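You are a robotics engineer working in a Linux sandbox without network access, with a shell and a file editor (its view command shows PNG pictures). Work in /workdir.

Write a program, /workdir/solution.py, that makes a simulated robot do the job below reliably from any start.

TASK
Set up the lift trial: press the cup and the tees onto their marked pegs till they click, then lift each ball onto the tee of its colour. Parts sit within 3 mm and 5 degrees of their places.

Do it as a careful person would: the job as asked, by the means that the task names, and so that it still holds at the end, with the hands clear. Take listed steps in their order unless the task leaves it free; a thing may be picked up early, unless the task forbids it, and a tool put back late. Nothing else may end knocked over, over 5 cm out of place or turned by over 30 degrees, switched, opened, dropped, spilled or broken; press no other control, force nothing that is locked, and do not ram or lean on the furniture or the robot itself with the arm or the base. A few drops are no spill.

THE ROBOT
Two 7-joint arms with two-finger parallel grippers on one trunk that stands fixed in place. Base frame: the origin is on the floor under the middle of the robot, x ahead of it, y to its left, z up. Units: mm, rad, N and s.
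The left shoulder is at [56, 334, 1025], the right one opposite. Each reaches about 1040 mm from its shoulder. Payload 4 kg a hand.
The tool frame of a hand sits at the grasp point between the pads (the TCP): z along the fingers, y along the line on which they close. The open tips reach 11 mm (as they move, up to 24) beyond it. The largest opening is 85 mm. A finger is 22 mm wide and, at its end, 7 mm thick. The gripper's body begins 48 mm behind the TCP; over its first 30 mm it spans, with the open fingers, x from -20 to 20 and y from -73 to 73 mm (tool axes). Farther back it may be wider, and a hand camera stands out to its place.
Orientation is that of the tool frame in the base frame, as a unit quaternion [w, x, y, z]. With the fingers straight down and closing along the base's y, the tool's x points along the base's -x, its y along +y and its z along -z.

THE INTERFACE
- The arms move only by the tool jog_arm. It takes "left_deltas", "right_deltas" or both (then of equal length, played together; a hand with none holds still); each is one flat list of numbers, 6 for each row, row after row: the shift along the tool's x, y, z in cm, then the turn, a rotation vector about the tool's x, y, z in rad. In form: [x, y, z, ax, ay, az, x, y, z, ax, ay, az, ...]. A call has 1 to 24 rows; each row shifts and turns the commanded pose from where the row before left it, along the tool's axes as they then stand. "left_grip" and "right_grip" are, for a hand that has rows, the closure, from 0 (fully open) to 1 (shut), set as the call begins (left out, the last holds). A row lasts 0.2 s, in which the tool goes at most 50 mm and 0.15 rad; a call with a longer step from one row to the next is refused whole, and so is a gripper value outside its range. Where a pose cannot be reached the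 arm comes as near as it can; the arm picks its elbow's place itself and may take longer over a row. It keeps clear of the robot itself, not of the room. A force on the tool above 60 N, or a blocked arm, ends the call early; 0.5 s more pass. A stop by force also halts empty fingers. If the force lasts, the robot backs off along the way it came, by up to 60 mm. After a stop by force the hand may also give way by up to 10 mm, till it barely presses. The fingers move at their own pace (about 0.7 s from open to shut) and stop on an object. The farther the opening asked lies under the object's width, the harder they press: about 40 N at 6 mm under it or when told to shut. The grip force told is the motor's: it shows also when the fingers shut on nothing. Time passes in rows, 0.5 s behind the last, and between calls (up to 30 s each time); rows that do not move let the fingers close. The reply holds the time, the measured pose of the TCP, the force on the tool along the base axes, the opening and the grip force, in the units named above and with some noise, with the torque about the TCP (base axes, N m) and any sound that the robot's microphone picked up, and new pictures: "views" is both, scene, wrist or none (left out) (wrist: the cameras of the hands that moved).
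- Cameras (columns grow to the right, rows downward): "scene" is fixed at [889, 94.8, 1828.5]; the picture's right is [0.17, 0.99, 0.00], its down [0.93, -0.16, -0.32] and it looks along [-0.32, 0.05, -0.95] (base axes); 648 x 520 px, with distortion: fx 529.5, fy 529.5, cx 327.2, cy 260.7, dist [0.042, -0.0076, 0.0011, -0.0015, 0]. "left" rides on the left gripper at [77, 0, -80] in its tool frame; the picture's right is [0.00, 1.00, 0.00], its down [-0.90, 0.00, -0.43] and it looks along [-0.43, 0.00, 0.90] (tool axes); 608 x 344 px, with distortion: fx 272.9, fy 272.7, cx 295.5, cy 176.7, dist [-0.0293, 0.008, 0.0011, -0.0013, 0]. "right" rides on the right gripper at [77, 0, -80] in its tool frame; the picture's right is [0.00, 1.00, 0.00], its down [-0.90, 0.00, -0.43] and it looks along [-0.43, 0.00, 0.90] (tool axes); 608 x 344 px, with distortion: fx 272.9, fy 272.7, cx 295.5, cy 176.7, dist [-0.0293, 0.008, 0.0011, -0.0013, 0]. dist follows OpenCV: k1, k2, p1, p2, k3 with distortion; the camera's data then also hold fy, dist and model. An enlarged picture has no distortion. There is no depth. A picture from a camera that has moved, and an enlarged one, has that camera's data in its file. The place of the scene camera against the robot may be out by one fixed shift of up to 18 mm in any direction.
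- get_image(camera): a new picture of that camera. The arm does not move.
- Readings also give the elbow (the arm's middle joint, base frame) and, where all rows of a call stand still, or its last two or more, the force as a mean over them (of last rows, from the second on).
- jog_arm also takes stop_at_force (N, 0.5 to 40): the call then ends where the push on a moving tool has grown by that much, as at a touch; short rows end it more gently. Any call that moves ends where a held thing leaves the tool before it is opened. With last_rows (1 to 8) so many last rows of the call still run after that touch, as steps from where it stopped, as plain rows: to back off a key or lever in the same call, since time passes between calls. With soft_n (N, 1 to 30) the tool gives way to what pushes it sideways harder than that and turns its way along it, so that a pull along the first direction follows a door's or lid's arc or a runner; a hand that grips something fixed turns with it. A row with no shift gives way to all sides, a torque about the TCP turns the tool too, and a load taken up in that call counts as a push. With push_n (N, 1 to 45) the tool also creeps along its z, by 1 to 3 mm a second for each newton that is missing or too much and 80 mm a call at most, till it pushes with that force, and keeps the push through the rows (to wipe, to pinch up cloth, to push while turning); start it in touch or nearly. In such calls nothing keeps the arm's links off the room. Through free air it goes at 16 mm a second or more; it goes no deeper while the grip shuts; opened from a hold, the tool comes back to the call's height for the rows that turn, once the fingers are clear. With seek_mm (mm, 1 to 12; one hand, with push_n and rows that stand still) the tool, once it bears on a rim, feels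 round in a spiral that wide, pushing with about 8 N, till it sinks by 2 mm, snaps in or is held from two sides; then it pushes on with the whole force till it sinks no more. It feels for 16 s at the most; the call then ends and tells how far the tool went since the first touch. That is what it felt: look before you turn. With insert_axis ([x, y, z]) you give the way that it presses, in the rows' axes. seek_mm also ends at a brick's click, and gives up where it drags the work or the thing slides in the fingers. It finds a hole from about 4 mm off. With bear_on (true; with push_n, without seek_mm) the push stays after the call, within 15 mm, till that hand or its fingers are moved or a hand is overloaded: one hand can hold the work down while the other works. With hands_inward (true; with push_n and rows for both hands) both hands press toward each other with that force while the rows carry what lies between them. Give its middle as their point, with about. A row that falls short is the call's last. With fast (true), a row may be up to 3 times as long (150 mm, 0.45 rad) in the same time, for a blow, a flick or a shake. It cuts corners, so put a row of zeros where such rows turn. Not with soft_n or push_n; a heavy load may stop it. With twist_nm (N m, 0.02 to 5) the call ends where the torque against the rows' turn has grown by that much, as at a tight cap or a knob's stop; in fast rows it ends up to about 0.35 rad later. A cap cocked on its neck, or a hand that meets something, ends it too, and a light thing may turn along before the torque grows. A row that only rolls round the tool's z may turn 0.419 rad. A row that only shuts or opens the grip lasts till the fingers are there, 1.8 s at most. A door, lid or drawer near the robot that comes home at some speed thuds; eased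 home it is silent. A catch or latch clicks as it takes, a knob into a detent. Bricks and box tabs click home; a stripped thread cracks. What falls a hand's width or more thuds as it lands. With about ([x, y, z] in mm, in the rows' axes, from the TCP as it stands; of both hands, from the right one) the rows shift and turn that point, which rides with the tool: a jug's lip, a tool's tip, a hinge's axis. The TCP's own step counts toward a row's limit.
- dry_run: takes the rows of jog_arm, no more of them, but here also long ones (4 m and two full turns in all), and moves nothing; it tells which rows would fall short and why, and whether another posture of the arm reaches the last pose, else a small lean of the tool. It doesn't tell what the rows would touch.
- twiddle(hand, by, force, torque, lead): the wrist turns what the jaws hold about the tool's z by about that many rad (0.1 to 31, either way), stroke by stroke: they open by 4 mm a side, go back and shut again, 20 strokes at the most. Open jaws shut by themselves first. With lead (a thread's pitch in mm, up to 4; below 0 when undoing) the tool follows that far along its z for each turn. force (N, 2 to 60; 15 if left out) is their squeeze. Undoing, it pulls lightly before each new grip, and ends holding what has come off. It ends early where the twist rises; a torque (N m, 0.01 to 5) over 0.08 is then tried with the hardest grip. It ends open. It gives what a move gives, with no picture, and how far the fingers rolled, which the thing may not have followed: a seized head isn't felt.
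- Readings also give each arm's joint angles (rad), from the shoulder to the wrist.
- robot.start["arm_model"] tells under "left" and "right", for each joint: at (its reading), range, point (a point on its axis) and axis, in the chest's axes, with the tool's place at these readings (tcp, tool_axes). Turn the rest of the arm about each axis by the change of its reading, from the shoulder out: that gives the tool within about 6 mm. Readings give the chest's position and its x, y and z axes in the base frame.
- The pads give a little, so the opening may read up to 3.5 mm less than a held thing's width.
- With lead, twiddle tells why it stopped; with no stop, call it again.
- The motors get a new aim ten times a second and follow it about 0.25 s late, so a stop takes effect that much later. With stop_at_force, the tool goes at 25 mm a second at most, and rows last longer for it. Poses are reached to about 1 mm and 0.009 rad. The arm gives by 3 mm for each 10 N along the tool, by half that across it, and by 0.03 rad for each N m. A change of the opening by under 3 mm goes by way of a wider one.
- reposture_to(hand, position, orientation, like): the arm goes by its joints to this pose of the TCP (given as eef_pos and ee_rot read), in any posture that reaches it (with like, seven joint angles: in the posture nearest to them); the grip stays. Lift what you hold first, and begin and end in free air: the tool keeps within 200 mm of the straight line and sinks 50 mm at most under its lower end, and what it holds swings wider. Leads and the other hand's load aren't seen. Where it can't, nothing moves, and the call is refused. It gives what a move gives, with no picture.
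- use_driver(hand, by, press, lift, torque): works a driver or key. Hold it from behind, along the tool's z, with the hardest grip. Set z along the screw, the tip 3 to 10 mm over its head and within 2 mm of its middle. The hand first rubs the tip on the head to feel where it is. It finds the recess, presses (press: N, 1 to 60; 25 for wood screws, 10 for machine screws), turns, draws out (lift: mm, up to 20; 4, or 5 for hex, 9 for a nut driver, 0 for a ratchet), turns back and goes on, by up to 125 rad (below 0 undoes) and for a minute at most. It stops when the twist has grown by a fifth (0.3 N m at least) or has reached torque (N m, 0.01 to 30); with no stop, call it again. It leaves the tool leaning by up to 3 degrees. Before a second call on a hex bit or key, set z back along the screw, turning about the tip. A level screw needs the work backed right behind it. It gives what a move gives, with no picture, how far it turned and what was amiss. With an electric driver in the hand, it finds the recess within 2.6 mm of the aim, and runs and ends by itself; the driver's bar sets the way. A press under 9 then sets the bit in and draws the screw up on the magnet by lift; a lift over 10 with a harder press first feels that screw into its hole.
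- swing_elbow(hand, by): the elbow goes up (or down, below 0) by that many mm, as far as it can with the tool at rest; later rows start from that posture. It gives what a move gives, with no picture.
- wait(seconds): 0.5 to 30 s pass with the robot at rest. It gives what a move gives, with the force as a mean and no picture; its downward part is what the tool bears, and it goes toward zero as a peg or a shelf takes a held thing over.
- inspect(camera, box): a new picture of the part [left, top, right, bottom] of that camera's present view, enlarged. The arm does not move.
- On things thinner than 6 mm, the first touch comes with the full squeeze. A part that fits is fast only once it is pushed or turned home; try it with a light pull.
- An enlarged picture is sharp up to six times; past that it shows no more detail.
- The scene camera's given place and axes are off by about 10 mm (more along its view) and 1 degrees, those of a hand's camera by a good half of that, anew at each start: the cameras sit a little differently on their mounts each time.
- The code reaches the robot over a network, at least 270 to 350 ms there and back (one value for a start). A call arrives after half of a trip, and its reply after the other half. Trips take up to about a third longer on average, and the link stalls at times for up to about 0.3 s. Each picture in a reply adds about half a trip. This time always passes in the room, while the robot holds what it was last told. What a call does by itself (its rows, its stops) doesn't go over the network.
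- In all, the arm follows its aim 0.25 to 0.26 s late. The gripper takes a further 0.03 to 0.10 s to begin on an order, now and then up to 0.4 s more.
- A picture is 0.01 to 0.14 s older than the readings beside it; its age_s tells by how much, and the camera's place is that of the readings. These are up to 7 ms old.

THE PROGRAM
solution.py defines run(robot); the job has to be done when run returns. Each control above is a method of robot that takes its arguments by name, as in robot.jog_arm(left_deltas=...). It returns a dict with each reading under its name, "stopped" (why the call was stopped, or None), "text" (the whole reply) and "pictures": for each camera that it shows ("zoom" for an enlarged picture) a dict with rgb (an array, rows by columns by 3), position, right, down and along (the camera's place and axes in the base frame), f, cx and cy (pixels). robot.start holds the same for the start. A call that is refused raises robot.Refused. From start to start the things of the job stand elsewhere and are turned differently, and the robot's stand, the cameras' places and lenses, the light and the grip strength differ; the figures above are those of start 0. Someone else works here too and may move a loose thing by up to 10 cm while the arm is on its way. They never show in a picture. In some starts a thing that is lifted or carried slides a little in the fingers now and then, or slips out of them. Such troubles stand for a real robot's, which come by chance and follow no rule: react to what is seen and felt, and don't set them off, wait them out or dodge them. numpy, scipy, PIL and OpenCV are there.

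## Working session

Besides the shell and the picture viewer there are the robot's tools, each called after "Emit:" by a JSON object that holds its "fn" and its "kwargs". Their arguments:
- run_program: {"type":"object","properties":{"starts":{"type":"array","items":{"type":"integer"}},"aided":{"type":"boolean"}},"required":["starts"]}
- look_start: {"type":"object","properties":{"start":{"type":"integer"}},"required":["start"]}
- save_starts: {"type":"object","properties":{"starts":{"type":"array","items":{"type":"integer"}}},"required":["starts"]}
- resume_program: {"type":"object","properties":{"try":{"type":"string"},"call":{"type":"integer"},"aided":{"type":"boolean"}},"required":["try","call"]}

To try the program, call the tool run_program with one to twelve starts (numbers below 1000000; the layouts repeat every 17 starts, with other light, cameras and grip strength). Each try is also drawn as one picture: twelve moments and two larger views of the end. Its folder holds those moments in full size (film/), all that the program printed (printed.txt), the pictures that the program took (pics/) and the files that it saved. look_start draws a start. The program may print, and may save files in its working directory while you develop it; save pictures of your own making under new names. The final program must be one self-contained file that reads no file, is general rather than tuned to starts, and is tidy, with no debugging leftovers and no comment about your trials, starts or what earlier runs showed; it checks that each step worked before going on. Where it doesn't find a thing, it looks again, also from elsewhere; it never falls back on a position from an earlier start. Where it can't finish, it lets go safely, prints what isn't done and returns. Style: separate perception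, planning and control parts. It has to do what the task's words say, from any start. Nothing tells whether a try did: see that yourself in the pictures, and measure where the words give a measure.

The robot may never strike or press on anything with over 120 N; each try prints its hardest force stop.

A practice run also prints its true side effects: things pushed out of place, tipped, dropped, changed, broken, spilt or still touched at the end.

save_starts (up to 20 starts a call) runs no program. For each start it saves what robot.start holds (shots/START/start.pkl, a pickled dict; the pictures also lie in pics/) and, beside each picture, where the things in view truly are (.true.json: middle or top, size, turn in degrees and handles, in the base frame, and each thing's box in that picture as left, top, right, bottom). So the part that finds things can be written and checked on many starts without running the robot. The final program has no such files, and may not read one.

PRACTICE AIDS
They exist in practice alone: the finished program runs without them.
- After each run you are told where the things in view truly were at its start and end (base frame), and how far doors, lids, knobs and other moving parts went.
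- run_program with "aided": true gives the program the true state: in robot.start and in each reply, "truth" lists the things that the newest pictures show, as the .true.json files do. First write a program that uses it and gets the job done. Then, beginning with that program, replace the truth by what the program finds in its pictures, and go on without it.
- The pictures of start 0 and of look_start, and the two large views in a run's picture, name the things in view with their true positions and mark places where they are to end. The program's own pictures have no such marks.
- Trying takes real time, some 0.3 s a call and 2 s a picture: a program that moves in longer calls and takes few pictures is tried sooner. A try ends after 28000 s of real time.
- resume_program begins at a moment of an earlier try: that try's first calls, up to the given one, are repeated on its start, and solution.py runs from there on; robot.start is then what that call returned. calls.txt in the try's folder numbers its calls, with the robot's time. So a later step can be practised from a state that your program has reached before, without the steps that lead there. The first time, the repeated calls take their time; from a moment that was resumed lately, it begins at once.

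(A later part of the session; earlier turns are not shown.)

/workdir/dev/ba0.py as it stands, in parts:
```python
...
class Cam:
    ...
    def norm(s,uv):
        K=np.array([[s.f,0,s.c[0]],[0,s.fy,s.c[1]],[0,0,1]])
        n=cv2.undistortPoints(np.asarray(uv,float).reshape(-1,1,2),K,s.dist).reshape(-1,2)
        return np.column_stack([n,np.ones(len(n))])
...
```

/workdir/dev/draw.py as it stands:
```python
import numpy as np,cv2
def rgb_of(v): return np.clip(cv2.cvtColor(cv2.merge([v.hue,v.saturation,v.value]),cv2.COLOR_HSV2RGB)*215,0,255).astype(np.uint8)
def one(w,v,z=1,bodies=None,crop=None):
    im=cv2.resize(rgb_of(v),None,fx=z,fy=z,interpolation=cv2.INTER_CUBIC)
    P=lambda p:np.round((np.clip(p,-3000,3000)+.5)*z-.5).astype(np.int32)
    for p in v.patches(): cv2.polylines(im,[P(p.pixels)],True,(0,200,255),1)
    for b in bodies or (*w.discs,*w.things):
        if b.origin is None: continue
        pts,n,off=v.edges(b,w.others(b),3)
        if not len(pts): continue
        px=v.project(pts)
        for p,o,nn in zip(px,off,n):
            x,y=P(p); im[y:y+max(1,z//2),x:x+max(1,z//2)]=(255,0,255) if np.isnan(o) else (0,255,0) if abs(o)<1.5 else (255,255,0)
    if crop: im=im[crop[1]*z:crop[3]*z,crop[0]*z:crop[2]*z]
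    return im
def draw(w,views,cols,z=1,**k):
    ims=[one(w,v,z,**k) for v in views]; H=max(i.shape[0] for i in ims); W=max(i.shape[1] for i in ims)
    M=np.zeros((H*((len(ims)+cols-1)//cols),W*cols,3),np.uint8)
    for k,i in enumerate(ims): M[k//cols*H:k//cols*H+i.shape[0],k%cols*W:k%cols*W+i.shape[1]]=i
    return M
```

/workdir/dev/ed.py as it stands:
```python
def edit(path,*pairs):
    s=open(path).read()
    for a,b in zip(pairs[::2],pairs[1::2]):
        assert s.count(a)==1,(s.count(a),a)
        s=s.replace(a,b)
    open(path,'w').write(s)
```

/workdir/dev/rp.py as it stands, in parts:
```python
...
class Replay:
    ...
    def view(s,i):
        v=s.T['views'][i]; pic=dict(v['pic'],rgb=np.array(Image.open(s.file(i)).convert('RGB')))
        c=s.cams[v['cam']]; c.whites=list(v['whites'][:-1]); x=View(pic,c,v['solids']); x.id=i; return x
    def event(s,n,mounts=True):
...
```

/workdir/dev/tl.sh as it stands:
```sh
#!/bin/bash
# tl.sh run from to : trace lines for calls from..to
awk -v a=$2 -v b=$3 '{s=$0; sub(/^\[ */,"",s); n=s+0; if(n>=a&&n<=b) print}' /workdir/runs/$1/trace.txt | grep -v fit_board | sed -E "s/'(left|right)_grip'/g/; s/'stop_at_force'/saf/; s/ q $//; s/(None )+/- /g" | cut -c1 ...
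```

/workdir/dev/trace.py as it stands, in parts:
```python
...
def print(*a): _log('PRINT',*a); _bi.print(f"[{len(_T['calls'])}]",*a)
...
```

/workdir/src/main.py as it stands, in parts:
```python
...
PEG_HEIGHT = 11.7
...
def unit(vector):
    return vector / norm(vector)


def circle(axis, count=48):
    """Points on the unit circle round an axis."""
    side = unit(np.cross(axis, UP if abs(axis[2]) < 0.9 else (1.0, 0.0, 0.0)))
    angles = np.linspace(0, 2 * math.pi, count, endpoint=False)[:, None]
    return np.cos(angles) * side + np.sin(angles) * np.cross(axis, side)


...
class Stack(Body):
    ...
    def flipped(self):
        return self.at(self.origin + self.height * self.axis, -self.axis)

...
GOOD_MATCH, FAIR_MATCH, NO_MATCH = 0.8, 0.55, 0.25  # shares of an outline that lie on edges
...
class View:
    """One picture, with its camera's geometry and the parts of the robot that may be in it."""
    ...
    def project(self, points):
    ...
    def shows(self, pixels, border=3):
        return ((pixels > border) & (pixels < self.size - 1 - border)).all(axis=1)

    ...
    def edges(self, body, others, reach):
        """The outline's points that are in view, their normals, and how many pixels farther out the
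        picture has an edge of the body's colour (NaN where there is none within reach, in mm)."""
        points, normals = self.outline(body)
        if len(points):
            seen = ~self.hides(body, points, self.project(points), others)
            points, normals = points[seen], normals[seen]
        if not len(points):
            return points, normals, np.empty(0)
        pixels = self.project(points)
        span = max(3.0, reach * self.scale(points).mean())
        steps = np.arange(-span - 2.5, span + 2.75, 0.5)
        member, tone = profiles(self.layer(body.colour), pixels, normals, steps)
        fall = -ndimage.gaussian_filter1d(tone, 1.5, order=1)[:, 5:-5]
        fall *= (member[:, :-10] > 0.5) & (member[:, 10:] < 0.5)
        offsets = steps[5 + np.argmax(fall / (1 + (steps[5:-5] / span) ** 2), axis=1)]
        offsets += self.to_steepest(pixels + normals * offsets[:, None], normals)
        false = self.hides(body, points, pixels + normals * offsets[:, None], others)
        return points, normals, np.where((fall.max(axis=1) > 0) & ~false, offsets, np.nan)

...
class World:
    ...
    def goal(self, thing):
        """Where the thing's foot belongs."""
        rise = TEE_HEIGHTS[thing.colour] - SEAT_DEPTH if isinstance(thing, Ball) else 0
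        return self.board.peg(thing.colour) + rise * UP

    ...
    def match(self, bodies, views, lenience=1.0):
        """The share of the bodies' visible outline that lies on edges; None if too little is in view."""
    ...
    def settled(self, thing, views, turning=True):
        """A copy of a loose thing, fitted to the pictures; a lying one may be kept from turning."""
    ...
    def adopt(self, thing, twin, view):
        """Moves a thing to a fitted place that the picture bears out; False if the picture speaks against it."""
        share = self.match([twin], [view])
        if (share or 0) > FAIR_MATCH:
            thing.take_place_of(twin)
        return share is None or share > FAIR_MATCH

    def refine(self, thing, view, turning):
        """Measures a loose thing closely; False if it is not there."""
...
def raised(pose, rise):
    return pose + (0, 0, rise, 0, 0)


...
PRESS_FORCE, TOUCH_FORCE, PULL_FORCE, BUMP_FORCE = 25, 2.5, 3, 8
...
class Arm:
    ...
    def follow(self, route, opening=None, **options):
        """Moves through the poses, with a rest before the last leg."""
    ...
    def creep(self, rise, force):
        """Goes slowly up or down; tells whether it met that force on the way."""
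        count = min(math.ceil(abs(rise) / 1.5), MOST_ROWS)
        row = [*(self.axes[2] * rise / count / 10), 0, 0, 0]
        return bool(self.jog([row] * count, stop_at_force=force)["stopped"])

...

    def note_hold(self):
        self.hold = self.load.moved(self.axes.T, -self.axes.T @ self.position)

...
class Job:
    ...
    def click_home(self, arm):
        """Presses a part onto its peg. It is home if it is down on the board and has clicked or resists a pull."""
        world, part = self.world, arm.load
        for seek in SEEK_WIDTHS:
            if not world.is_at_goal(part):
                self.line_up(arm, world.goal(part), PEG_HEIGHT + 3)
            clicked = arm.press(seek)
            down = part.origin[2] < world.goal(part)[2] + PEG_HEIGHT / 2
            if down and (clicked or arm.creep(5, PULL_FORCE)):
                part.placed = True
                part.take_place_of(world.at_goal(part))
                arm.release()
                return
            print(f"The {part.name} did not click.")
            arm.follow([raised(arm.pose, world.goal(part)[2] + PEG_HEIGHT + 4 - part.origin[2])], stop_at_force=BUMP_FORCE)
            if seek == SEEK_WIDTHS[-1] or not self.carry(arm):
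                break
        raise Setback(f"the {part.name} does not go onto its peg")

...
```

```bash
cd /workdir && grep -A1 "push_n" runs/0*/trace.txt | grep "stop_at_force': 3" | cut -c1-120; grep -c "did not click" runs/0*/trace.txt | grep -v ":0"
```

```text
runs/010_start0/trace.txt-[164 t=309.3] jog right 4 {'stop_at_force': 3} [744.0, -143.6, 799.8] gap 56.1 F [0.0, 0.0, 0.
runs/011_start106/trace.txt-[158 t=317.1] jog right 4 {'stop_at_force': 3} [725.2, -150.6, 799.0] gap 54.6 F [-1.5, 1.1,
runs/013_start13/trace.txt-[175 t=333.7] jog right 4 {'stop_at_force': 3} [745.1, -154.1, 798.1] gap 55.3 F [-0.2, 0.5, 
runs/013_start14/trace.txt-[178 t=349.6] jog right 4 {'stop_at_force': 3} [737.6, -152.9, 799.8] gap 55.7 F [0.1, 1.4, 0
runs/014_start101/trace.txt-[313 t=590.1] jog right 4 {'stop_at_force': 3} [746.6, -151.7, 799.9] gap 55.4 F [-1.4, -0.4
runs/017_start142/trace.txt-[224 t=444.6] jog right 4 {'stop_at_force': 3} [746.7, -151.9, 798.3] gap 55.6 F [-0.7, -0.6
runs/018_start138/trace.txt-[ 45 t=324.7] jog right 4 {'stop_at_force': 3} [729.3, -142.9, 772.7] gap 54.9 F [0.0, 0.2, 
runs/021_start159/trace.txt-[318 t=587.2] jog left 4 {'stop_at_force': 3} [741.4, -151.1, 785.7] gap 55.8 F [0.0, -0.7, 
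runs/021_start160/trace.txt-[402 t=813.0] jog right 4 {'stop_at_force': 3} [725.3, -163.4, 786.0] gap 55.0 F [-1.0, 0.1,
runs/014_start16/trace.txt:3
runs/017_start136/trace.txt:23
runs/017_start138/trace.txt:8
```

```bash
cd /workdir && dev/tl.sh 013_start13 150 180 260; echo; dev/tl.sh 017_start142 200 228 260; echo;  dev/tl.sh 014_start101 296 316 260; echo; tail -12 runs/018_start138/trace.txt | cut -c1-250; dev/tl.sh 018_start138 25 48 260
```

```text
[150 t=278.7] jog right 2 {} [745.2, -84.5, 893.4] gap 27.7 F [0.1, 0.6, 0.3]
[151 t=279.9] jog right 2 {} [746.7, -83.1, 893.7] gap 27.7 F [-0.1, 0.6, -0.5]
[152 t=283.5] jog right 4 {'push_n': 25, 'seek_mm': 4} [745.8, -84.4, 878.4] gap 27.7 F [-0.7, 0.4, 1.0] q  the right tool went since the first touch: [-1.0, -0.3, -0.9] heard: snap stopped in row 4 (right hand): it sank and bears again, or is held from two si
[153 t=284.7] jog right 1 {g: 0.52} [745.7, -84.4, 878.3] gap 41.6 F [0.1, 0.0, -0.4]
[154 t=285.9] jog right 2 {} [745.6, -84.7, 926.6] gap 41.6 F [0.3, 0.1, -0.3]
[156 t=288.0] jog right 1 {} [746.6, -85.7, 957.8] gap 41.6 F [0.7, 0.1, -0.1]
[157 t=289.9] jog right 5 {g: 0.0} [681.6, -65.9, 958.4] gap 85.3 F [0.7, -0.9, 1.1]
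[160 t=293.5] jog right 6 {g: 0.0} [588.8, -46.4, 959.2] gap 85.3 F [-0.2, 0.0, -0.1] q [0.2, -0.6, -0.4, 0.3]
[162 t=297.0] jog right 11 {g: 0.0} [498.7, -430.1, 1026.2] gap 85.3 F [-0.9, 0.5, 0.5] q [0.7, -0.4, 0.6, 0.6]
[163 t=300.2] reposture_to right [498.8, -430.2, 1026.4] [-0.356, 0.061, -0.016, 2.007, -0.293, 0.599, 0.543]
[164 t=300.2] ev49 update - 0.3s  | board 0.86 | 0.87 0.93 0.92 0.92 0.91 0.71 0.93 0.82 0.93 0.94 0.94
[164 t=300.2] ===== cup
[166 t=305.9] jog right 14 {g: 0.19} [750.6, -155.2, 850.6] gap 69.3 F [0.1, 0.0, 1.2] q [-0.2, -0.1, 0.5, 0.6]
[168 t=305.9] ev50 update - 0.2s  | board 0.82 | 0.88 0.91 0.90 0.86 0.93 0.88 - 0.80 0.78 0.80
[168 t=305.9] ev51 refine True 0.0s cup:[-0.5, -1.6, 0.2] match 0.96 moved [-0.8, -0.3, -0.1]
[169 t=308.4] jog right 2 {} [748.5, -153.5, 847.9] gap 69.3 F [0.1, 0.5, -1.2]
[170 t=309.6] jog right 2 {} [749.0, -154.6, 849.7] gap 69.3 F [0.4, -0.8, -0.1]
[171 t=312.4] jog right 2 {saf: 8} [748.6, -152.9, 799.2] gap 69.3 F [0.0, -0.1, 0.6]
[172 t=312.4] ev52 update - 0.1s  | board 0.90 | - 0.99 - 0.87 0.93 0.88
[172 t=312.4] ev53 refine True 0.0s cup:[-0.4, -1.4, 0.4] match 1.00 moved [0.1, 0.2, 0.1]
[173 t=315.0] jog right 1 {g: 1.0} [748.6, -153.0, 798.9] gap 55.3 F [-2.1, 1.3, 0.6]
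[174 t=332.4] jog right 4 {'push_n': 25, 'seek_mm': 4} [745.1, -154.0, 798.1] gap 55.3 F [4.1, 0.7, 5.8] q  the right tool went since the first touch: [-3.9, -1.0, -0.9]
[175 t=333.7] jog right 4 {saf: 3} [745.1, -154.1, 798.1] gap 55.3 F [-0.2, 0.5, 0.3] q  stopped in row 3 (right hand): the force on the tool changed by as much as was asked; the commanded pose now l
[176 t=334.9] jog right 1 {g: 0.19} [745.1, -154.1, 798.1] gap 69.8 F [-0.8, -0.3, -0.6]
[177 t=336.1] jog right 2 {} [743.2, -155.1, 848.9] gap 69.8 F [-0.8, 0.2, -0.3]
[177 t=336.1] ===== red ball
[179 t=338.8] jog right 3 {} [745.7, -154.8, 958.5] gap 69.8 F [0.4, 0.2, -0.6]
[180 t=341.6] jog right 10 {g: 0.0} [498.5, -427.6, 1023.2] gap 85.1 F [0.9, 0.1, -0.2] q [-0.1, -0.3, 0.6, 0.5]

[200 t=390.1] jog right 2 {} [746.2, -83.6, 892.9] gap 27.2 F [0.3, -0.1, -0.7]
[201 t=391.4] jog right 2 {} [745.3, -84.5, 891.5] gap 27.2 F [0.2, -0.3, -1.0]
[202 t=392.7] jog right 2 {} [746.1, -83.7, 892.8] gap 27.2 F [0.4, 0.4, -0.4]
[203 t=396.4] jog right 4 {'push_n': 25, 'seek_mm': 4} [746.2, -83.3, 876.7] gap 27.2 F [-0.1, -0.5, 0.1] q  the right tool went since the first touch: [-0.1, 0.4, -1.0] heard: snap stopped in row 4 (right hand): it sank and bears again, or is held from two si
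[204 t=397.7] jog right 1 {g: 0.52} [746.2, -83.3, 876.6] gap 41.2 F [1.0, 0.0, 0.0]
[205 t=399.0] jog right 2 {} [746.5, -83.5, 926.4] gap 41.2 F [0.2, -0.1, -1.5]
[207 t=400.6] jog right 1 {} [747.1, -83.0, 959.8] gap 41.2 F [0.2, -0.1, 0.3]
[208 t=402.5] jog right 5 {g: 0.0} [685.0, -66.1, 956.7] gap 85.2 F [0.4, -0.2, 0.2]
[211 t=405.8] jog right 6 {g: 0.0} [593.4, -44.2, 958.1] gap 85.2 F [0.6, 0.6, -1.3] q [0.3, -0.5, -0.4, 0.2]
[213 t=409.7] jog right 11 {g: 0.0} [500.6, -431.5, 1024.5] gap 85.2 F [-0.1, 0.2, 0.0] q [0.5, -0.4, 0.6, 0.6]
[214 t=412.6] reposture_to right [500.6, -432.3, 1024.8] [-0.38, 0.066, -0.035, 2.009, -0.305, 0.586, 0.56]
[215 t=412.6] ev64 update - 0.4s  | board 0.87 | 0.76 0.90 0.77 0.77 0.78 0.63 0.95 0.89 0.95 0.94 0.92
[215 t=412.6] ===== cup
[217 t=419.2] jog right 14 {g: 0.19} [748.6, -153.1, 849.4] gap 68.9 F [-0.3, -0.4, -0.3] q [-0.2, -0.1, 0.5, 0.6]
[219 t=419.2] ev65 update - 0.3s  | board 0.91 | 0.84 0.94 0.90 0.89 0.90 0.96 - 0.87 0.86 0.94 0.89
[219 t=419.2] ev66 refine True 0.0s cup:[1.3, -0.5, 0.3] match 1.00 moved [0.4, -0.1, 0.0]
[220 t=423.9] jog right 2 {saf: 8} [747.8, -152.1, 799.2] gap 68.9 F [-0.2, 0.2, 0.0]
[221 t=423.9] ev67 update - 0.1s  | board 0.82 | - 0.96 - 0.88 0.86 0.71
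[221 t=423.9] ev68 refine True 0.1s cup:[1.5, -0.6, 0.2] match 1.00 moved [0.2, -0.1, -0.1]
[222 t=426.9] jog right 1 {g: 1.0} [747.4, -151.7, 799.5] gap 55.6 F [-0.3, 0.9, 0.5]
[223 t=442.9] jog right 4 {'push_n': 25, 'seek_mm': 4} [746.7, -151.9, 798.3] gap 55.6 F [0.1, -0.1, 0.8] q  the right tool went since the first touch: [-0.4, -0.4, -1.1] stopped in row 4 (right hand): it sank and bears again, or is held from two sides; the co
[224 t=444.6] jog right 4 {saf: 3} [746.7, -151.9, 798.3] gap 55.6 F [-0.7, -0.6, -0.4] q  stopped in row 4 (right hand): the force on the tool changed by as much as was asked; the commanded pose now l
[225 t=445.8] jog right 1 {g: 0.19} [746.8, -151.8, 798.6] gap 68.7 F [0.2, -0.2, 0.3]
[226 t=447.1] jog right 2 {} [745.9, -152.4, 848.3] gap 68.7 F [0.8, -0.1, 0.6]
[226 t=447.1] ===== red ball
[227 t=449.6] jog right 3 {} [746.6, -151.6, 957.7] gap 68.7 F [0.5, 0.2, -0.5]
[228 t=452.5] jog right 10 {g: 0.0} [499.2, -429.7, 1023.5] gap 84.9 F [0.5, -0.3, 0.2] q [-0.1, -0.3, 0.6, 0.6]

[298 t=548.5] jog left 6 {g: 0.0} [617.0, 93.0, 959.4] gap 85.2 F [0.1, -0.2, 0.0] q [-0.3, 0.6, -0.4, -0.2]
[300 t=552.0] jog left 10 {g: 0.0} [499.6, 431.0, 1024.0] gap 85.2 F [0.5, 0.1, -0.3] q [-1.4, 0.4, 0.6, -0.1]
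[301 t=555.9] reposture_to left [499.8, 431.3, 1023.5] [-0.581, 0.077, -0.244, 2.004, -0.284, 0.586, 0.539]
[302 t=555.9] ev80 update - 0.4s  | board 0.85 | 0.92 0.92 0.90 0.92 0.84 0.83 0.92 0.92 0.94 0.89 0.84
[302 t=555.9] ===== cup
[304 t=562.1] jog right 13 {g: 0.19} [746.6, -154.1, 850.2] gap 69.2 F [0.3, -1.1, 0.8] q [-0.3, 0.0, 0.5, 0.4]
[306 t=562.1] ev81 update - 0.4s  | board 0.58 | 0.88 0.91 0.90 0.92 0.91 0.67 - 0.80 0.73 0.60 0.46
[306 t=562.1] ev82 refine True 0.0s cup:[0.2, 0.3, 0.5] match 0.97 moved [0.5, 1.0, 0.1]
[307 t=564.9] jog right 2 {} [746.5, -151.5, 848.9] gap 69.2 F [0.0, -0.1, -0.8]
[308 t=567.8] jog right 2 {saf: 8} [746.5, -149.9, 800.2] gap 69.2 F [-0.4, 0.4, -0.6]
[309 t=569.0] jog right 2 {} [746.9, -150.9, 799.7] gap 69.2 F [0.2, 0.4, 0.3]
[310 t=569.0] ev83 update - 0.1s  | board 0.40 | - 1.00 - 0.63 0.43 0.14
[310 t=569.0] ev84 refine True 0.0s cup:[0.2, 0.3, 0.3] match 0.99 moved [0.0, -0.0, -0.1]
[311 t=571.7] jog right 1 {g: 1.0} [747.1, -151.6, 800.2] gap 55.4 F [-0.1, -0.1, -0.3]
[312 t=589.1] jog right 4 {'push_n': 25, 'seek_mm': 4} [746.6, -151.7, 800.0] gap 55.4 F [0.2, 9.7, 6.6] q  the right tool went since the first touch: [-0.6, -0.3, -0.2]
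[313 t=590.1] jog right 4 {saf: 3} [746.6, -151.7, 799.9] gap 55.4 F [-1.4, -0.4, 0.4] q  stopped in row 1 (right hand): the force on the tool changed by as much as was asked; the commanded pose now l
[314 t=591.3] jog right 1 {g: 0.19} [746.8, -151.8, 800.1] gap 69.4 F [-0.1, 0.2, -0.3]
[315 t=592.7] jog right 2 {} [746.9, -158.1, 845.4] gap 69.4 F [-1.1, 1.3, 0.0]
[315 t=592.7] ===== red ball

[280 t=709.0] jog left 2 {} [732.0, -71.6, 902.9] gap 39.7 F [0.0, 0.0, 0.3] q 
[281 t=711.6] jog left 10 {'stop_at_force': 2.5} [731.8, -73.0, 894.1] gap 39.7 F [-0.5, -0.1, 1.0] q [-0.1, -0.1, 0.7, 0.3] stopped in row 9 (left hand): the force on the tool changed by as much as was asked; the commanded pose now li
[282 t=712.9] jog left 1 {'left_grip': 0.38} [731.8, -73.0, 894.0] gap 52.9 F [-0.3, 0.0, -0.2] q 
[283 t=714.4] jog left 2 {} [733.0, -73.4, 944.3] gap 52.9 F [0.2, 1.1, 0.1] q 
[284 t=714.4] ev87 update None 0.1s  | board 0.91 | None None None 0.98 0.98 0.99 None None None None None
[286 t=717.6] jog left 6 {'left_grip': 0.0} [644.0, 15.9, 956.8] gap 85.1 F [-0.1, -1.0, 0.1] q [0.6, 0.1, 0.3, -0.6]
[289 t=720.7] jog left 6 {'left_grip': 0.0} [602.4, 105.5, 960.0] gap 85.1 F [-0.1, 0.0, -0.3] q [-0.1, 0.7, -0.5, -0.4]
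[291 t=724.8] jog left 10 {'left_grip': 0.0} [498.6, 429.2, 1025.7] gap 85.1 F [-0.9, -0.2, -0.7] q [-1.6, 0.7, 0.7, -0.4]
[292 t=729.5] reposture_to left [498.7, 429.4, 1025.6] [-0.625, 0.072, -0.305, 2.004, -0.248, 0.585, 0.501]
[293 t=729.5] ev88 update None 0.5s  | board 0.92 | 0.97 0.95 0.95 0.93 0.96 0.92 None None 0.96 0.93 0.92
[293 t=729.5] PRINT The lift trial is set up.
[293 t=729.5] cpu 74.241307495
[ 25 t=246.5] jog right 8 {g: 0.0} [793.5, -20.2, 956.0] gap 85.5 F [1.1, -0.4, -1.1] q [-0.7, 0.1, 1.2, 1.0]
[ 28 t=250.5] jog right 7 {g: 0.0} [562.5, -79.4, 959.2] gap 85.5 F [-0.2, -0.6, -0.3] q [-0.3, -0.3, -0.3, 0.4]
[ 31 t=255.5] jog right 7 {g: 0.0} [747.9, 62.5, 954.5] gap 85.5 F [-0.6, 0.5, 0.0] q [1.3, -0.8, 1.3, -0.8]
[ 33 t=260.8] jog right 15 {g: 0.0} [506.2, -427.7, 1024.7] gap 85.5 F [0.2, -0.2, -0.1] q [1.3, -0.6, 0.7, 0.9]
[ 34 t=266.5] reposture_to right [506.8, -427.4, 1024.7] [-0.442, 0.08, -0.124, 1.995, -0.272, 0.581, 0.51]
[ 35 t=266.5] ev5 update - 25.5s red ball:[-0.4, -0.3, 0.1] yellow ball:[-0.2, -0.0, -0.0] green ball:[0.4, 0.5, -0.8] blue ball:[0.3, 0.5, -0.1] purple ball:[0.1, -0.2, -0.3] cup:[0.5, 0.0, 0.2] red tee:[0.1, -0.4, 1.2] axis [-0.67, 0.73, -0.14] true tilt 95 
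[ 35 t=266.5] ev0 calibrate True 33.8s board:[3.8, -0.1, 0.2] axis [-0.02, -1.0, 0.0] true tilt 0 table 729.9 match 0.97 0.99 scene [18.9, -0.4, -16.8][0.0092, -0.018, 0.0251] left [6.1, -0.2, 4.2][0.0053, -0.0021, -0.0119] right [0.9, -1.3, 9.2][0.0021, -0.00
[ 35 t=266.5] ===== cup
[ 37 t=301.0] jog right 13 {g: 0.19} [730.0, -142.9, 849.0] gap 69.3 F [0.4, 0.4, 0.3] q [-0.1, 0.2, 0.4, -0.1]
[ 39 t=301.0] ev7 update - 0.3s  | board 0.98 | 0.93 0.93 0.96 0.90 0.94 0.89 0.93 0.94 0.91 0.95 0.97
[ 39 t=301.0] ev8 refine True 0.1s cup:[0.2, -0.7, 0.2] match 1.00 moved [-0.4, -0.7, 0.0]
[ 40 t=305.5] jog right 2 {saf: 8} [730.9, -144.3, 800.8] gap 69.3 F [0.4, -0.1, -0.4]
[ 41 t=306.8] jog right 2 {} [731.4, -143.3, 798.9] gap 69.3 F [-0.3, -0.5, 0.6]
[ 42 t=306.8] ev9 update - 0.1s  | board 0.99 | - 0.97 - 0.97 None
[ 42 t=306.8] ev10 refine True 0.0s cup:[0.1, -0.5, 0.1] match 0.98 moved [-0.0, 0.2, -0.1]
[ 43 t=309.3] jog right 1 {g: 1.0} [731.3, -142.8, 799.7] gap 55.4 F [1.3, 1.6, 1.9]
[ 44 t=323.1] jog right 4 {'push_n': 25, 'seek_mm': 4} [729.3, -142.9, 772.7] gap 54.9 F [1.2, 1.8, 0.5] q  the right tool went since the first touch: [-1.8, -0.1, -26.9] stopped in row 4 (right hand): it sank and bears again, or is held from two sides; the co
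[ 45 t=324.7] jog right 4 {saf: 3} [729.3, -142.9, 772.7] gap 54.9 F [0.0, 0.2, -1.4] q  stopped in row 4 (right hand): the force on the tool changed by as much as was asked; the commanded pose now l
[ 46 t=326.0] jog right 1 {g: 0.19} [730.2, -143.4, 772.8] gap 69.0 F [0.1, -0.3, 0.6]
[ 47 t=327.3] jog right 2 {} [729.6, -140.9, 822.2] gap 69.0 F [-0.2, 0.4, -0.3]
[ 47 t=327.3] ===== red tee
```

```bash
cd /workdir && cat > /tmp/a4.py <<'E'
from rp import *
import os
def vals(view,cup,rs):
    mouth=cup.origin+cup.axis*cup.height
    px=view.project(np.vstack([mouth+r*circle(cup.axis) for r in rs])); px=px[view.shows(px)]
    c,r=px.round().astype(int).T; return view.value[r,c]
out=[]
for d in sorted(glob.glob('/workdir/runs/0[12]*')):
    if not os.path.exists(d+'/trace.pkl'): continue
    try: R=Replay(d)
    except Exception as e: continue
    for n,e in enumerate(R.T['events']):
        if e['name'] in('refine',) and e['args'][0][1]=='cup':
            try: w,a,k=R.event(n)
            except Exception as ex: continue
            t=R.e['truth'].get('cup')
            v=a[1]
            if not isinstance(v,View): continue
            c=a[0]
            if (v.eye-c.middle)@c.axis<0: c=c.flipped()
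            c2=w.settled(c,[v],True)
            m1,m2=(w.match([x],[v]) or 0 for x in (c,c2))
            if m2>m1: c=c2
            mouth=c.origin+c.axis*c.height
            co=unit(v.eye-mouth)@c.axis
            i=vals(v,c,(9,13,17,21)); r=vals(v,c,(26.3,))
            if not len(i) or not len(r): continue
            out.append((float(np.median(i)/np.median(r)),d[-12:],n,round(max(m1,m2),2),round(co,2),t and t['tilt'],np.percentile(i,[10,25,50,75,90]),np.percentile(r,[25,50,75])))
out.sort(key=lambda o:o[0])
print(len(out), np.percentile([o[0] for o in out],[0,10,50,90]))
for o in out[:3]+out[-28:]: print(round(o[0],2),*o[1:])
E
dev/py /tmp/a4.py 2>&1 | grep -v Warn
```

```text
182 [0.18 0.31 0.36 0.5 ]
0.18 017_start136 17 0.7 -0.1 59 [0.09 0.11 0.13 0.17 0.45] [0.14 0.7  0.9 ]
0.2 017_start136 23 0.61 0.19 59 [0.1  0.11 0.13 0.18 0.7 ] [0.53 0.65 0.93]
0.27 /013_start11 10 0.95 0.97 0 [0.04 0.05 0.06 0.08 0.12] [0.13 0.21 0.27]
0.42 s/010_start0 48 1.0 0.99 0 [0.06 0.07 0.09 0.12 0.15] [0.2  0.22 0.27]
0.43 017_start142 66 1.0 0.98 0 [0.06 0.07 0.09 0.12 0.15] [0.2  0.22 0.27]
0.43 /014_start15 14 0.98 0.99 0 [0.05 0.07 0.09 0.11 0.13] [0.16 0.2  0.26]
0.44 s/010_start0 50 1.0 0.97 0 [0.06 0.07 0.09 0.13 0.16] [0.17 0.21 0.3 ]
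0.45 017_start139 74 0.99 0.97 0 [0.08 0.09 0.11 0.14 0.18] [0.17 0.24 0.33]
0.49 014_start101 27 1.0 0.99 0 [0.07 0.09 0.11 0.14 0.17] [0.2  0.23 0.31]
0.49 s/013_start4 12 0.94 0.98 0 [0.07 0.09 0.11 0.14 0.17] [0.17 0.23 0.29]
0.49 021_start162 16 0.72 0.98 90 [0.05 0.06 0.07 0.09 0.11] [0.12 0.14 0.15]
0.5 017_start139 72 0.99 0.99 0 [0.08 0.1  0.13 0.15 0.17] [0.21 0.26 0.3 ]
0.5 017_start139 68 0.59 0.9 57 [0.05 0.06 0.09 0.11 0.16] [0.15 0.17 0.27]
0.53 /014_start16 38 1.0 0.98 0 [0.07 0.08 0.11 0.12 0.15] [0.18 0.2  0.26]
0.54 s/013_start4 10 0.99 0.99 0 [0.08 0.1  0.13 0.15 0.17] [0.22 0.24 0.3 ]
0.56 /014_start16 20 0.84 0.75 90 [0.07 0.09 0.13 0.16 0.17] [0.2  0.24 0.25]
0.56 /014_start16 14 0.91 0.1 90 [0.13 0.15 0.2  0.26 0.37] [0.26 0.36 0.46]
0.59 021_start162 14 0.94 0.83 90 [0.04 0.05 0.06 0.07 0.08] [0.09 0.1  0.14]
0.62 021_start160 97 0.7 0.78 90 [0.08 0.11 0.17 0.27 0.29] [0.22 0.28 0.39]
0.63 014_start101 20 0.89 0.74 90 [0.04 0.08 0.13 0.15 0.17] [0.18 0.21 0.24]
0.69 /014_start16 16 0.76 0.17 90 [0.14 0.14 0.18 0.23 0.35] [0.19 0.26 0.35]
0.85 021_start160 93 0.59 0.69 90 [0.07 0.11 0.17 0.27 0.27] [0.16 0.21 0.26]
0.97 017_start136 21 0.66 -0.44 59 [0.2  0.23 0.24 0.32 0.39] [0.23 0.25 0.31]
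1.0 s/013_start4 8 0.7 0.92 0 [0.19 0.28 0.33 0.37 0.5 ] [0.24 0.33 0.38]
1.06 021_start160 28 0.74 0.74 90 [0.08 0.11 0.2  0.23 0.25] [0.14 0.18 0.21]
1.21 021_start159 82 0.77 0.85 90 [0.09 0.14 0.23 0.26 0.27] [0.17 0.19 0.21]
1.22 021_start159 78 0.73 0.84 90 [0.08 0.12 0.21 0.24 0.24] [0.15 0.17 0.19]
1.22 021_start160 101 0.79 0.85 90 [0.08 0.11 0.21 0.22 0.23] [0.14 0.17 0.19]
1.27 021_start160 99 0.76 0.84 90 [0.08 0.12 0.23 0.25 0.25] [0.14 0.18 0.21]
1.57 021_start160 103 0.75 0.98 90 [0.08 0.19 0.2  0.21 0.22] [0.12 0.13 0.13]
1.65 021_start159 84 0.79 0.99 90 [0.09 0.18 0.19 0.2  0.22] [0.1  0.12 0.13]
```

```bash
cd /workdir && cp src/main.py /tmp/main_before4.py && cat > /tmp/a5.py <<'E'
from rp import *
import os,inspect,textwrap
src=textwrap.dedent(inspect.getsource(View.edges))
old="fall *= (member[:, :-10] > 0.5) & (member[:, 10:] < 0.5)"
def variant(th):
    ns=dict(vars(main)); exec(src.replace(old,f"fall *= (member[:, :-10] > 0.5) & ((member[:, 10:] < 0.5) | ((body.colour=='black') & (tone[:, :-10] - tone[:, 10:] > {th})))"),ns); return ns['edges']
V={th:variant(th) for th in (9,0.15,0.1)}
errs={th:[] for th in V}
for d in sorted(glob.glob('/workdir/runs/01[3-9]*')+glob.glob('/workdir/runs/02*')):
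    if not os.path.exists(d+'/trace.pkl'): continue
    R=Replay(d)
    for n,e in enumerate(R.T['events']):
        if e['name'] in('refine',) and e['args'][0][1]=='cup':
            w,a,k=R.event(n); t=R.e['truth'].get('cup'); v=a[1]; c=a[0]
            if not isinstance(v,View) or not t: continue
            row=[]
            for th,f in V.items():
                View.edges=f
                c2=w.settled(c,[v],True); c3=w.settled(c2.flipped(),[v],True)
                m=[w.match([x],[v]) or 0 for x in (c,c2,c3)]
                row.append(f"{m[0]:.2f} {m[1]:.2f} {m[2]:.2f} e{norm(c2.middle-t['centre']):4.1f}")
                if t['tilt']<2: errs[th].append((norm(c2.middle-t['centre']),m[1],m[2]-m[1]))
            if t['tilt']>2: print(d[-12:],n,t['tilt'],f"prior {norm(c.middle-t['centre']):4.1f}",' | '.join(row))
for th in V: print(th,np.percentile(errs[th],[0,5,50,95,100],axis=0).T)
E
dev/py /tmp/a5.py 2>&1 | grep -v Warn
```

```text
014_start101 14 74 prior  5.0 0.41 0.81 0.29 e 2.0 | 0.43 0.87 0.33 e 2.0 | 0.43 0.88 0.35 e 2.0
014_start101 16 74 prior  2.6 0.67 0.57 0.68 e 2.4 | 0.84 0.89 0.75 e 3.0 | 0.87 0.88 0.75 e 3.1
014_start101 20 90 prior  1.0 0.76 0.89 0.82 e 1.6 | 0.80 0.99 0.76 e 1.7 | 0.80 0.99 0.76 e 1.7
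014_start101 22 90 prior  1.5 0.77 0.77 0.79 e 1.8 | 0.88 0.90 0.88 e 1.7 | 0.88 0.90 0.88 e 1.7
/014_start16 14 90 prior  0.7 0.90 0.91 0.72 e 0.8 | 0.91 0.91 0.73 e 0.8 | 0.91 0.91 0.73 e 0.8
/014_start16 16 90 prior  2.2 0.69 0.76 0.62 e 1.6 | 0.79 0.91 0.71 e 1.6 | 0.79 0.91 0.71 e 1.6
/014_start16 20 90 prior  0.9 0.79 0.84 0.89 e 1.3 | 0.89 0.96 0.70 e 1.3 | 0.89 0.97 0.70 e 1.3
/014_start16 22 90 prior  1.3 0.64 0.09 0.08 e 7.9 | 0.84 0.91 0.95 e 1.6 | 0.89 0.97 0.97 e 1.6
016_start131 58 92 prior  4.8 0.32 0.59 0.49 e 0.8 | 0.42 0.74 0.61 e 1.1 | 0.46 0.83 0.70 e 1.0
016_start131 60 92 prior  0.8 0.56 0.08 0.07 e 7.7 | 0.77 0.78 0.14 e 1.1 | 0.85 0.82 0.20 e 1.1
017_start136 17 59 prior  5.5 0.40 0.34 0.62 e 7.1 | 0.40 0.64 0.63 e11.2 | 0.41 0.65 0.64 e11.2
017_start136 21 59 prior  5.8 0.48 0.66 0.61 e13.1 | 0.48 0.69 0.63 e13.2 | 0.49 0.70 0.64 e13.2
017_start136 23 59 prior 13.1 0.61 0.59 0.61 e12.9 | 0.63 0.63 0.63 e13.0 | 0.65 0.64 0.65 e13.0
017_start136 25 59 prior 12.9 0.60 0.64 0.66 e13.5 | 0.75 0.80 0.83 e15.7 | 0.78 0.82 0.84 e15.8
017_start136 29 90 prior  1.5 0.62 0.47 0.65 e 4.8 | 0.83 0.79 0.78 e 1.5 | 0.84 0.81 0.73 e 1.5
017_start136 33 90 prior  1.4 0.68 0.53 0.70 e 4.1 | 0.86 0.83 0.78 e 1.6 | 0.86 0.84 0.78 e 1.6
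017_start136 157 90 prior  2.9 0.71 0.76 0.82 e 1.4 | 0.90 0.93 0.89 e 1.5 | 0.90 0.94 0.89 e 1.5
017_start136 159 90 prior  1.4 0.74 0.04 0.03 e10.1 | 0.92 0.97 0.96 e 1.5 | 0.95 0.99 0.99 e 1.5
017_start136 164 90 prior  0.8 0.58 0.39 0.67 e 6.9 | 0.76 0.80 0.74 e 0.6 | 0.85 0.90 0.81 e 0.6
017_start136 168 90 prior  0.8 0.58 0.57 0.73 e 4.3 | 0.76 0.80 0.77 e 0.6 | 0.85 0.89 0.76 e 0.6
017_start136 170 90 prior  4.3 0.61 0.15 0.47 e13.0 | 0.78 0.88 0.89 e 1.2 | 0.80 0.92 0.91 e 1.1
017_start139 64 57 prior 10.8 0.80 0.82 0.81 e10.6 | 0.90 0.93 0.93 e10.6 | 0.93 0.96 0.96 e10.6
017_start139 66 57 prior 10.6 0.81 0.96 0.90 e 5.1 | 0.82 0.99 0.90 e 5.0 | 0.82 0.99 0.90 e 5.0
017_start139 68 57 prior  5.1 0.57 0.59 0.53 e 1.9 | 0.63 0.64 0.59 e 1.9 | 0.64 0.65 0.14 e 1.9
021_start159 76 90 prior  1.1 0.88 0.88 0.97 e 1.3 | 0.96 1.00 0.89 e 0.8 | 0.96 1.00 0.89 e 0.8
021_start159 78 90 prior 12.5 0.73 0.36 0.75 e 5.9 | 0.76 0.81 0.89 e12.9 | 0.78 0.82 0.91 e12.9
021_start159 80 90 prior  0.4 0.79 0.84 0.95 e 2.6 | 0.95 0.99 0.89 e 0.7 | 0.96 1.00 0.89 e 0.7
021_start159 82 90 prior 12.8 0.74 0.77 0.66 e13.0 | 0.78 0.81 0.84 e13.0 | 0.80 0.83 0.92 e12.9
021_start159 84 90 prior 13.0 0.77 0.79 0.78 e13.3 | 0.96 0.99 0.98 e13.3 | 0.96 0.99 0.98 e13.3
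021_start160 14 90 prior  0.9 0.62 0.27 0.22 e12.4 | 0.84 0.92 0.88 e 2.1 | 0.86 0.94 0.90 e 2.1
021_start160 18 90 prior  0.7 0.64 0.43 0.48 e 3.5 | 0.84 0.90 0.86 e 2.1 | 0.84 0.91 0.87 e 2.1
021_start160 22 90 prior  1.0 0.59 0.39 0.25 e12.9 | 0.83 0.87 0.85 e 2.1 | 0.84 0.89 0.85 e 2.2
021_start160 26 90 prior  0.9 0.65 0.56 0.70 e 2.5 | 0.82 0.90 0.85 e 2.4 | 0.82 0.91 0.85 e 2.4
021_start160 28 90 prior 10.7 0.39 0.74 0.78 e13.8 | 0.41 0.75 0.81 e13.7 | 0.42 0.75 0.87 e13.7
021_start160 30 90 prior  1.9 0.44 0.38 0.48 e 4.6 | 0.52 0.89 0.86 e 2.3 | 0.52 0.91 0.87 e 2.3
021_start160 91 90 prior  1.1 0.65 0.56 0.73 e 3.7 | 0.88 0.95 0.92 e 2.0 | 0.90 0.98 0.93 e 2.0
021_start160 93 90 prior 12.0 0.59 0.56 0.66 e13.3 | 0.60 0.56 0.64 e13.4 | 0.61 0.56 0.64 e13.6
021_start160 95 90 prior  1.2 0.74 0.75 0.85 e 1.7 | 0.77 0.97 0.93 e 2.1 | 0.77 0.97 0.93 e 2.1
021_start160 97 90 prior 10.9 0.62 0.70 0.66 e 7.0 | 0.68 0.58 0.61 e13.5 | 0.69 0.57 0.62 e13.7
021_start160 99 90 prior  7.0 0.44 0.76 0.64 e12.8 | 0.50 0.82 0.88 e12.7 | 0.53 0.84 0.90 e12.6
021_start160 101 90 prior 12.8 0.76 0.79 0.71 e12.7 | 0.80 0.84 0.91 e12.5 | 0.82 0.85 0.94 e12.3
021_start160 103 90 prior 12.7 0.75 0.05 0.05 e10.1 | 0.98 1.00 1.00 e12.6 | 0.98 1.00 1.00 e12.6
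021_start162 14 90 prior  1.5 0.78 0.94 0.88 e 2.1 | 0.79 0.95 0.89 e 2.1 | 0.79 0.95 0.89 e 2.1
021_start162 16 90 prior  2.1 0.72 0.57 0.49 e 8.1 | 0.94 0.96 0.96 e 2.6 | 0.94 0.96 0.97 e 2.6
9 [[ 0.19  0.47  1.26  1.83  2.35]
 [ 0.    0.88  0.98  1.    1.  ]
 [-0.69 -0.68 -0.57 -0.16  0.46]]
0.15 [[ 0.19  0.47  1.26  1.83  2.35]
 [ 0.    0.94  1.    1.    1.  ]
 [-0.69 -0.65 -0.38 -0.15  0.46]]
0.1 [[ 0.19  0.47  1.26  1.83  2.35]
 [ 0.    0.94  1.    1.    1.  ]
 [-0.64 -0.61 -0.37 -0.15  0.57]]
```

```bash
cd /workdir && cat > /tmp/e1.py <<'E'
from ed import edit
edit('/workdir/src/main.py',
'''        fall *= (member[:, :-10] > 0.5) & (member[:, 10:] < 0.5)
''','''        colour_ends = member[:, 10:] < 0.5
        if body.colour == "black":  # its shadow passes for black too, but is lighter
            colour_ends |= tone[:, :-10] - tone[:, 10:] > 0.12
        fall *= (member[:, :-10] > 0.5) & colour_ends
''',
'''        return share is None or share > FAIR_MATCH

    def refine(''','''        return share is None or (self.match([thing], [view]) or 0) > FAIR_MATCH

    def refine(''',
'''        """Moves a thing to a fitted place that the picture bears out; False if the picture speaks against it."""''',
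'''        """Moves a thing to a fitted place that the picture bears out; False if it speaks against both places."""''',
'''    def note_hold(self):''','''    def load_is_fast(self):
        """Whether the load resists a light pull. The first of the two pulls may only take off what was pressing."""
        return all(self.creep(6, PULL_FORCE) for _ in range(2))

    def note_hold(self):''',
'''(clicked or arm.creep(5, PULL_FORCE))''','''(clicked or arm.load_is_fast())''',
'''            arm.follow([raised(arm.pose, world.goal(part)[2] + PEG_HEIGHT + 4 - part.origin[2])], stop_at_force=BUMP_FORCE)
''','''            rise = world.goal(part)[2] + PEG_HEIGHT + 4 - part.origin[2]
            arm.follow([raised(arm.pose, rise)], stop_at_force=BUMP_FORCE)
''')
E
dev/py /tmp/e1.py; cat /tmp/t1.py; cat /tmp/t8.py
```

```text
from rp import *
def show(w,R,names):
    for b in w.things:
        if b.name in names:
            t=R.e['truth'].get(b.name)
            print('   ',b.name,'lost' if b.lost else (np.round(b.middle,1),np.round(b.axis,2)),'hint',b.hint,'| true',t and (t['centre'],t['tilt']))
for run,evs,names in [('017_start136',[15,44,46],['cup','red tee']),('017_start138',[25,27],['red tee']),('017_start139',[12],['cup']),('017_start141',[40],['cup']),('017_start137',[67],['green tee'])]:
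    R=Replay(run)
    for n in evs:
        w,a,k=R.event(n); e=R.T['events'][n]
        print(run,n,e['name'],e['call'],e['args'],e['kw'])
        show(w,R,names)
        t0=time.process_time()
        r=getattr(w,e['name'])(*a,**k)
        print('  ->',r,round(time.process_time()-t0,1),'s')
        show(w,R,names)
from rp import *
for d in sorted(glob.glob('/workdir/runs/01[567]_*'))[int(sys.argv[1])::2]:
    R=Replay(d)
    n=R.events('update')[0]
    w,a,k=R.event(n); t0=time.process_time(); w.update(*a,**k)
    errs=[(b.name,'lost') if b.lost else (b.name,np.round(b.middle-R.e['truth'][b.name]['centre'],1)) for b in w.things if b.lost or not b.upright or (b.name in R.e['truth'] and norm(b.middle-R.e['truth'][b.name]['centre'])>3)]
    print(d[-8:],round(time.process_time()-t0,1),errs,flush=True)
```

```bash
cd /workdir && export OMP_NUM_THREADS=1; (timeout 560 dev/py dev/regress.py 0 '021*' '020*' '016*' > /tmp/r0.txt 2>&1 &  timeout 560 dev/py dev/regress.py 1 '021*' '020*' '016*' > /tmp/r1.txt 2>&1; wait); cut -c1-700 /tmp/r0.txt /tmp/r1.txt
```

```text
016_start124 15 []
016_start126 14 []
016_start128 17 []
016_start130 19 []
016_start132 15 []
016_start134 13 []
020_start146 14 []
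020_start156 17 []
021_start158 26 [(25, 'purple ball', 'lost')]
021_start160 97 [(103, 'cup', 'off', [-2.0, -12.0, 0.0]), (104, 'cup', 'off', [-0.0, 0.0, -12.0])]
021_start162 33 [(99, 'purple ball', 'off', [2.0, -10.0, -9.0])]
016_start125 14 []
016_start127 16 []
016_start129 15 [(14, 'red tee', 'off', [-10.0, 38.0, -0.0]), (15, 'red tee', 'off', [-10.0, 38.0, -0.0])]
016_start131 29 []
016_start133 13 []
016_start135 15 [(14, 'red tee', 'lost')]
020_start150 15 []
021_start157 16 []
021_start159 40 [(21, 'yellow tee', 'off', [3.0, -14.0, -0.0]), (22, 'yellow tee', 'off', [3.0, -14.0, -0.0]), (84, 'cup', 'off', [2.0, -13.0, 0.0]), (85, 'cup', 'off', [-0.0, 1.0, -14.0])]
021_start161 17 []
```

```bash
cd /workdir && export OMP_NUM_THREADS=1; (timeout 570 dev/py /tmp/t8.py 0 > /tmp/r0.txt 2>&1 &  timeout 570 dev/py /tmp/t8.py 1 > /tmp/r1.txt 2>&1; wait); cut -c1-300 /tmp/r0.txt /tmp/r1.txt
```

```text
start120 23.8 []
start122 21.7 []
start124 24.6 []
start126 26.5 []
start128 56.4 []
start130 19.3 [('blue ball', array([ 0. ,  3.2, -2.1]))]
start132 53.6 []
start134 20.1 []
start136 24.0 []
start138 20.7 []
start140 58.5 []
start142 65.2 []
start121 23.7 []
start123 66.4 []
start125 24.4 []
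start127 56.1 []
start129 44.2 []
start131 17.9 []
start133 57.7 [('green ball', array([-0.5,  3.3, -2.3])), ('blue ball', array([-0.6,  2.4, -1.8]))]
start135 21.3 []
start137 27.4 []
start139 22.7 []
start141 20.8 []
start143 72.0 []
```

```bash
cd /workdir && export OMP_NUM_THREADS=1; timeout 570 dev/py /tmp/t1.py | cut -c1-200
```

```text
017_start136 15 update 63 [[('view', 16), ('view', 17), ('view', 18)]] {}
    cup lost hint [ 666.68 -141.34  758.59] | true ([674.0, -138.0, 764.0], 59)
    red tee (array([654.8,   5.1, 747.5]), array([0., 0., 1.])) hint None | true ([655.0, 5.0, 748.0], 0)
  -> None 11.8 s
    cup (array([ 675. , -137.4,  765.1]), array([-0.83,  0.16,  0.53])) hint [ 666.68 -141.34  758.59] | true ([674.0, -138.0, 764.0], 59)
    red tee (array([654.8,   5.1, 747.5]), array([0., 0., 1.])) hint None | true ([655.0, 5.0, 748.0], 0)
017_start136 44 update 173 [[('view', 52), ('view', 53), ('view', 54)]] {}
    cup (array([633.5, -89.6, 758.4]), array([ 0.01, -1.  ,  0.01])) hint [632.49 -89.59 758.8 ] | true ([633.0, -89.0, 757.0], 90)
    red tee lost hint [672.09 129.04 747.7 ] | true ([673.0, 131.0, 747.0], 180)
  -> None 0.9 s
    cup (array([633.5, -89.6, 758.4]), array([ 0.01, -1.  ,  0.01])) hint [632.49 -89.59 758.8 ] | true ([633.0, -89.0, 757.0], 90)
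    red tee (array([671.8, 130.6, 747.7]), array([ 0.,  0., -1.])) hint [672.09 129.04 747.7 ] | true ([673.0, 131.0, 747.0], 180)
017_start136 46 refine 179 [('body', 'red tee'), ('view', 55), True] {}
    cup (array([633.5, -89.6, 758.4]), array([ 0.01, -1.  ,  0.01])) hint [632.49 -89.59 758.8 ] | true ([633.0, -89.0, 757.0], 90)
    red tee (array([673.1, 130.2, 747.9]), array([0., 0., 1.])) hint [672.09 129.04 747.7 ] | true ([673.0, 131.0, 747.0], 180)
  -> True 0.1 s
    cup (array([633.5, -89.6, 758.4]), array([ 0.01, -1.  ,  0.01])) hint [632.49 -89.59 758.8 ] | true ([633.0, -89.0, 757.0], 90)
    red tee (array([673.7, 130.7, 747.7]), array([ 0.,  0., -1.])) hint [672.09 129.04 747.7 ] | true ([673.0, 131.0, 747.0], 180)
017_start138 25 update 108 [[('view', 26), ('view', 27), ('view', 28)]] {}
    red tee lost hint [627.62 109.17 747.74] | true ([629.0, 108.0, 747.0], 180)
  -> None 0.9 s
    red tee (array([629.2, 108.5, 747.7]), array([ 0.,  0., -1.])) hint [627.62 109.17 747.74] | true ([629.0, 108.0, 747.0], 180)
017_start138 27 refine 112 [('body', 'red tee'), ('view', 29), True] {}
    red tee (array([630.6, 108.5, 748. ]), array([0., 0., 1.])) hint [627.62 109.17 747.74] | true ([629.0, 108.0, 747.0], 180)
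  -> True 0.1 s
    red tee (array([629.2, 108.2, 747.7]), array([ 0.,  0., -1.])) hint [627.62 109.17 747.74] | true ([629.0, 108.0, 747.0], 180)
017_start139 12 update 59 [[('view', 14), ('view', 15), ('view', 16)]] {}
    cup lost hint [694.07 -58.88 759.04] | true ([693.0, -59.0, 766.0], 48)
  -> None 8.6 s
    cup (array([697.7, -55.4, 774. ]), array([-0.61, -0.29, -0.73])) hint [694.07 -58.88 759.04] | true ([693.0, -59.0, 766.0], 48)
017_start141 40 update 169 [[('view', 55)]] {}
    cup lost hint [ 669.3  -155.58  860.37] | true ([367.0, -858.0, 33.0], 0)
  -> None 0.4 s
    cup lost hint [ 727.4  -143.01  774.72] | true ([367.0, -858.0, 33.0], 0)
017_start137 67 update 256 [[('view', 65), ('view', 66), ('view', 67)]] {}
    green tee (array([675.6, -71. , 746.7]), array([ 0.  , -1.  , -0.02])) hint [675.09 -71.8  749.08] | true ([675.0, -71.0, 745.0], 92)
  -> None 0.4 s
    green tee (array([675.6, -71. , 746.7]), array([ 0.  , -1.  , -0.02])) hint [675.09 -71.8  749.08] | true ([675.0, -71.0, 745.0], 92)
```

```bash
cd /workdir && grep -n -E "ev1[2-8] " runs/016_start129/trace.txt | cut -c1-220; grep -n -E "ev(19|2[0-4]) " runs/021_start159/trace.txt | cut -c1-220; grep PRINT runs/021_start159/trace.txt runs/016_start129/trace.txt | cut -c1-150
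```

```text
34:[ 45 t=116.7] ev12 update None 0.2s  | board 0.94 | 0.91 0.91 0.95 0.85 0.92 0.86 0.96 0.88 0.92 None 0.89
35:[ 45 t=116.7] ev13 fit_board None 0.1s moved [-0.9, 0.5, 0.0]
48:[ 59 t=147.1] ev14 update None 0.6s red tee:[-10.2, 37.8, -0.2] | board 0.90 | 0.90 None 0.96 0.84 None None 0.86 0.75 0.94 0.97 0.96
49:[ 59 t=147.1] ev15 refine True 0.1s red tee:[-10.2, 37.8, -0.2] match 0.98 moved [-0.0, 0.0, 0.0]
55:[ 66 t=158.0] ev16 update None 0.3s red tee:[0.2, -0.6, -0.2] | board 0.92 | 0.89 0.89 0.96 0.85 None 0.80 0.96 None 0.92 0.95 0.96
56:[ 66 t=158.0] ev17 refine True 0.0s red tee:[0.2, -0.6, -0.2] match 0.96 moved [0.0, -0.0, 0.0]
62:[ 73 t=170.8] ev18 update None 0.3s  | board 0.75 | 0.91 0.92 0.96 0.85 0.92 0.64 0.90 0.83 0.96 0.91 0.96
65:[ 80 t=184.0] ev19 update None 0.3s  | board 0.88 | 0.95 0.92 0.96 0.95 0.93 0.97 0.97 0.93 0.98 0.98 0.97
66:[ 80 t=184.0] ev20 fit_board None 0.2s moved [0.4, -1.3, 0.0]
77:[ 92 t=203.6] ev21 update None 1.4s yellow tee:[2.9, -13.8, -0.2] | board 0.97 | 0.96 0.92 0.95 0.98 0.80 0.97 0.95 0.76 0.99 0.98 0.97
78:[ 92 t=203.6] ev22 refine True 0.1s yellow tee:[2.9, -13.8, -0.2] match 0.98 moved [0.0, -0.0, 0.0]
86:[101 t=221.2] ev23 update None 0.7s yellow tee:[-0.8, 0.5, -0.3] | board 0.69 | 0.96 0.94 0.93 0.96 0.94 0.97 0.54 0.97 0.99 0.98 0.97
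87:[101 t=221.2] ev24 refine True 0.1s yellow tee:[-0.8, 0.5, -0.3] match 0.98 moved [-0.0, 0.0, 0.0]
runs/021_start159/trace.txt:[ 47 t=120.7] PRINT Setback: the cup slipped out of the fingers.
runs/021_start159/trace.txt:[ 68 t=164.6] PRINT The cup is left for later: there is no way to take it.
runs/021_start159/trace.txt:[ 92 t=203.6] PRINT Setback: the yellow tee has moved.
runs/021_start159/trace.txt:[101 t=221.2] PRINT Setback: the yellow tee has moved.
runs/021_start159/trace.txt:[118 t=246.8] PRINT Setback: the yellow tee slipped out of the fingers.
runs/021_start159/trace.txt:[160 t=308.4] PRINT Setback: the green tee slipped out of the fingers.
runs/021_start159/trace.txt:[207 t=378.7] PRINT Setback: the blue tee slipped out of the fingers.
runs/021_start159/trace.txt:[272 t=481.0] PRINT Setback: the cup has moved.
runs/021_start159/trace.txt:[284 t=501.8] PRINT Setback: the cup has moved.
runs/021_start159/trace.txt:[293 t=520.9] PRINT Setback: the cup has moved.
runs/021_start159/trace.txt:[433 t=776.2] PRINT The lift trial is set up.
runs/016_start129/trace.txt:[ 59 t=147.1] PRINT Setback: the red tee has moved.
runs/016_start129/trace.txt:[ 66 t=158.0] PRINT Setback: the red tee has moved.
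runs/016_start129/trace.txt:[282 t=512.8] PRINT The lift trial is set up.
```

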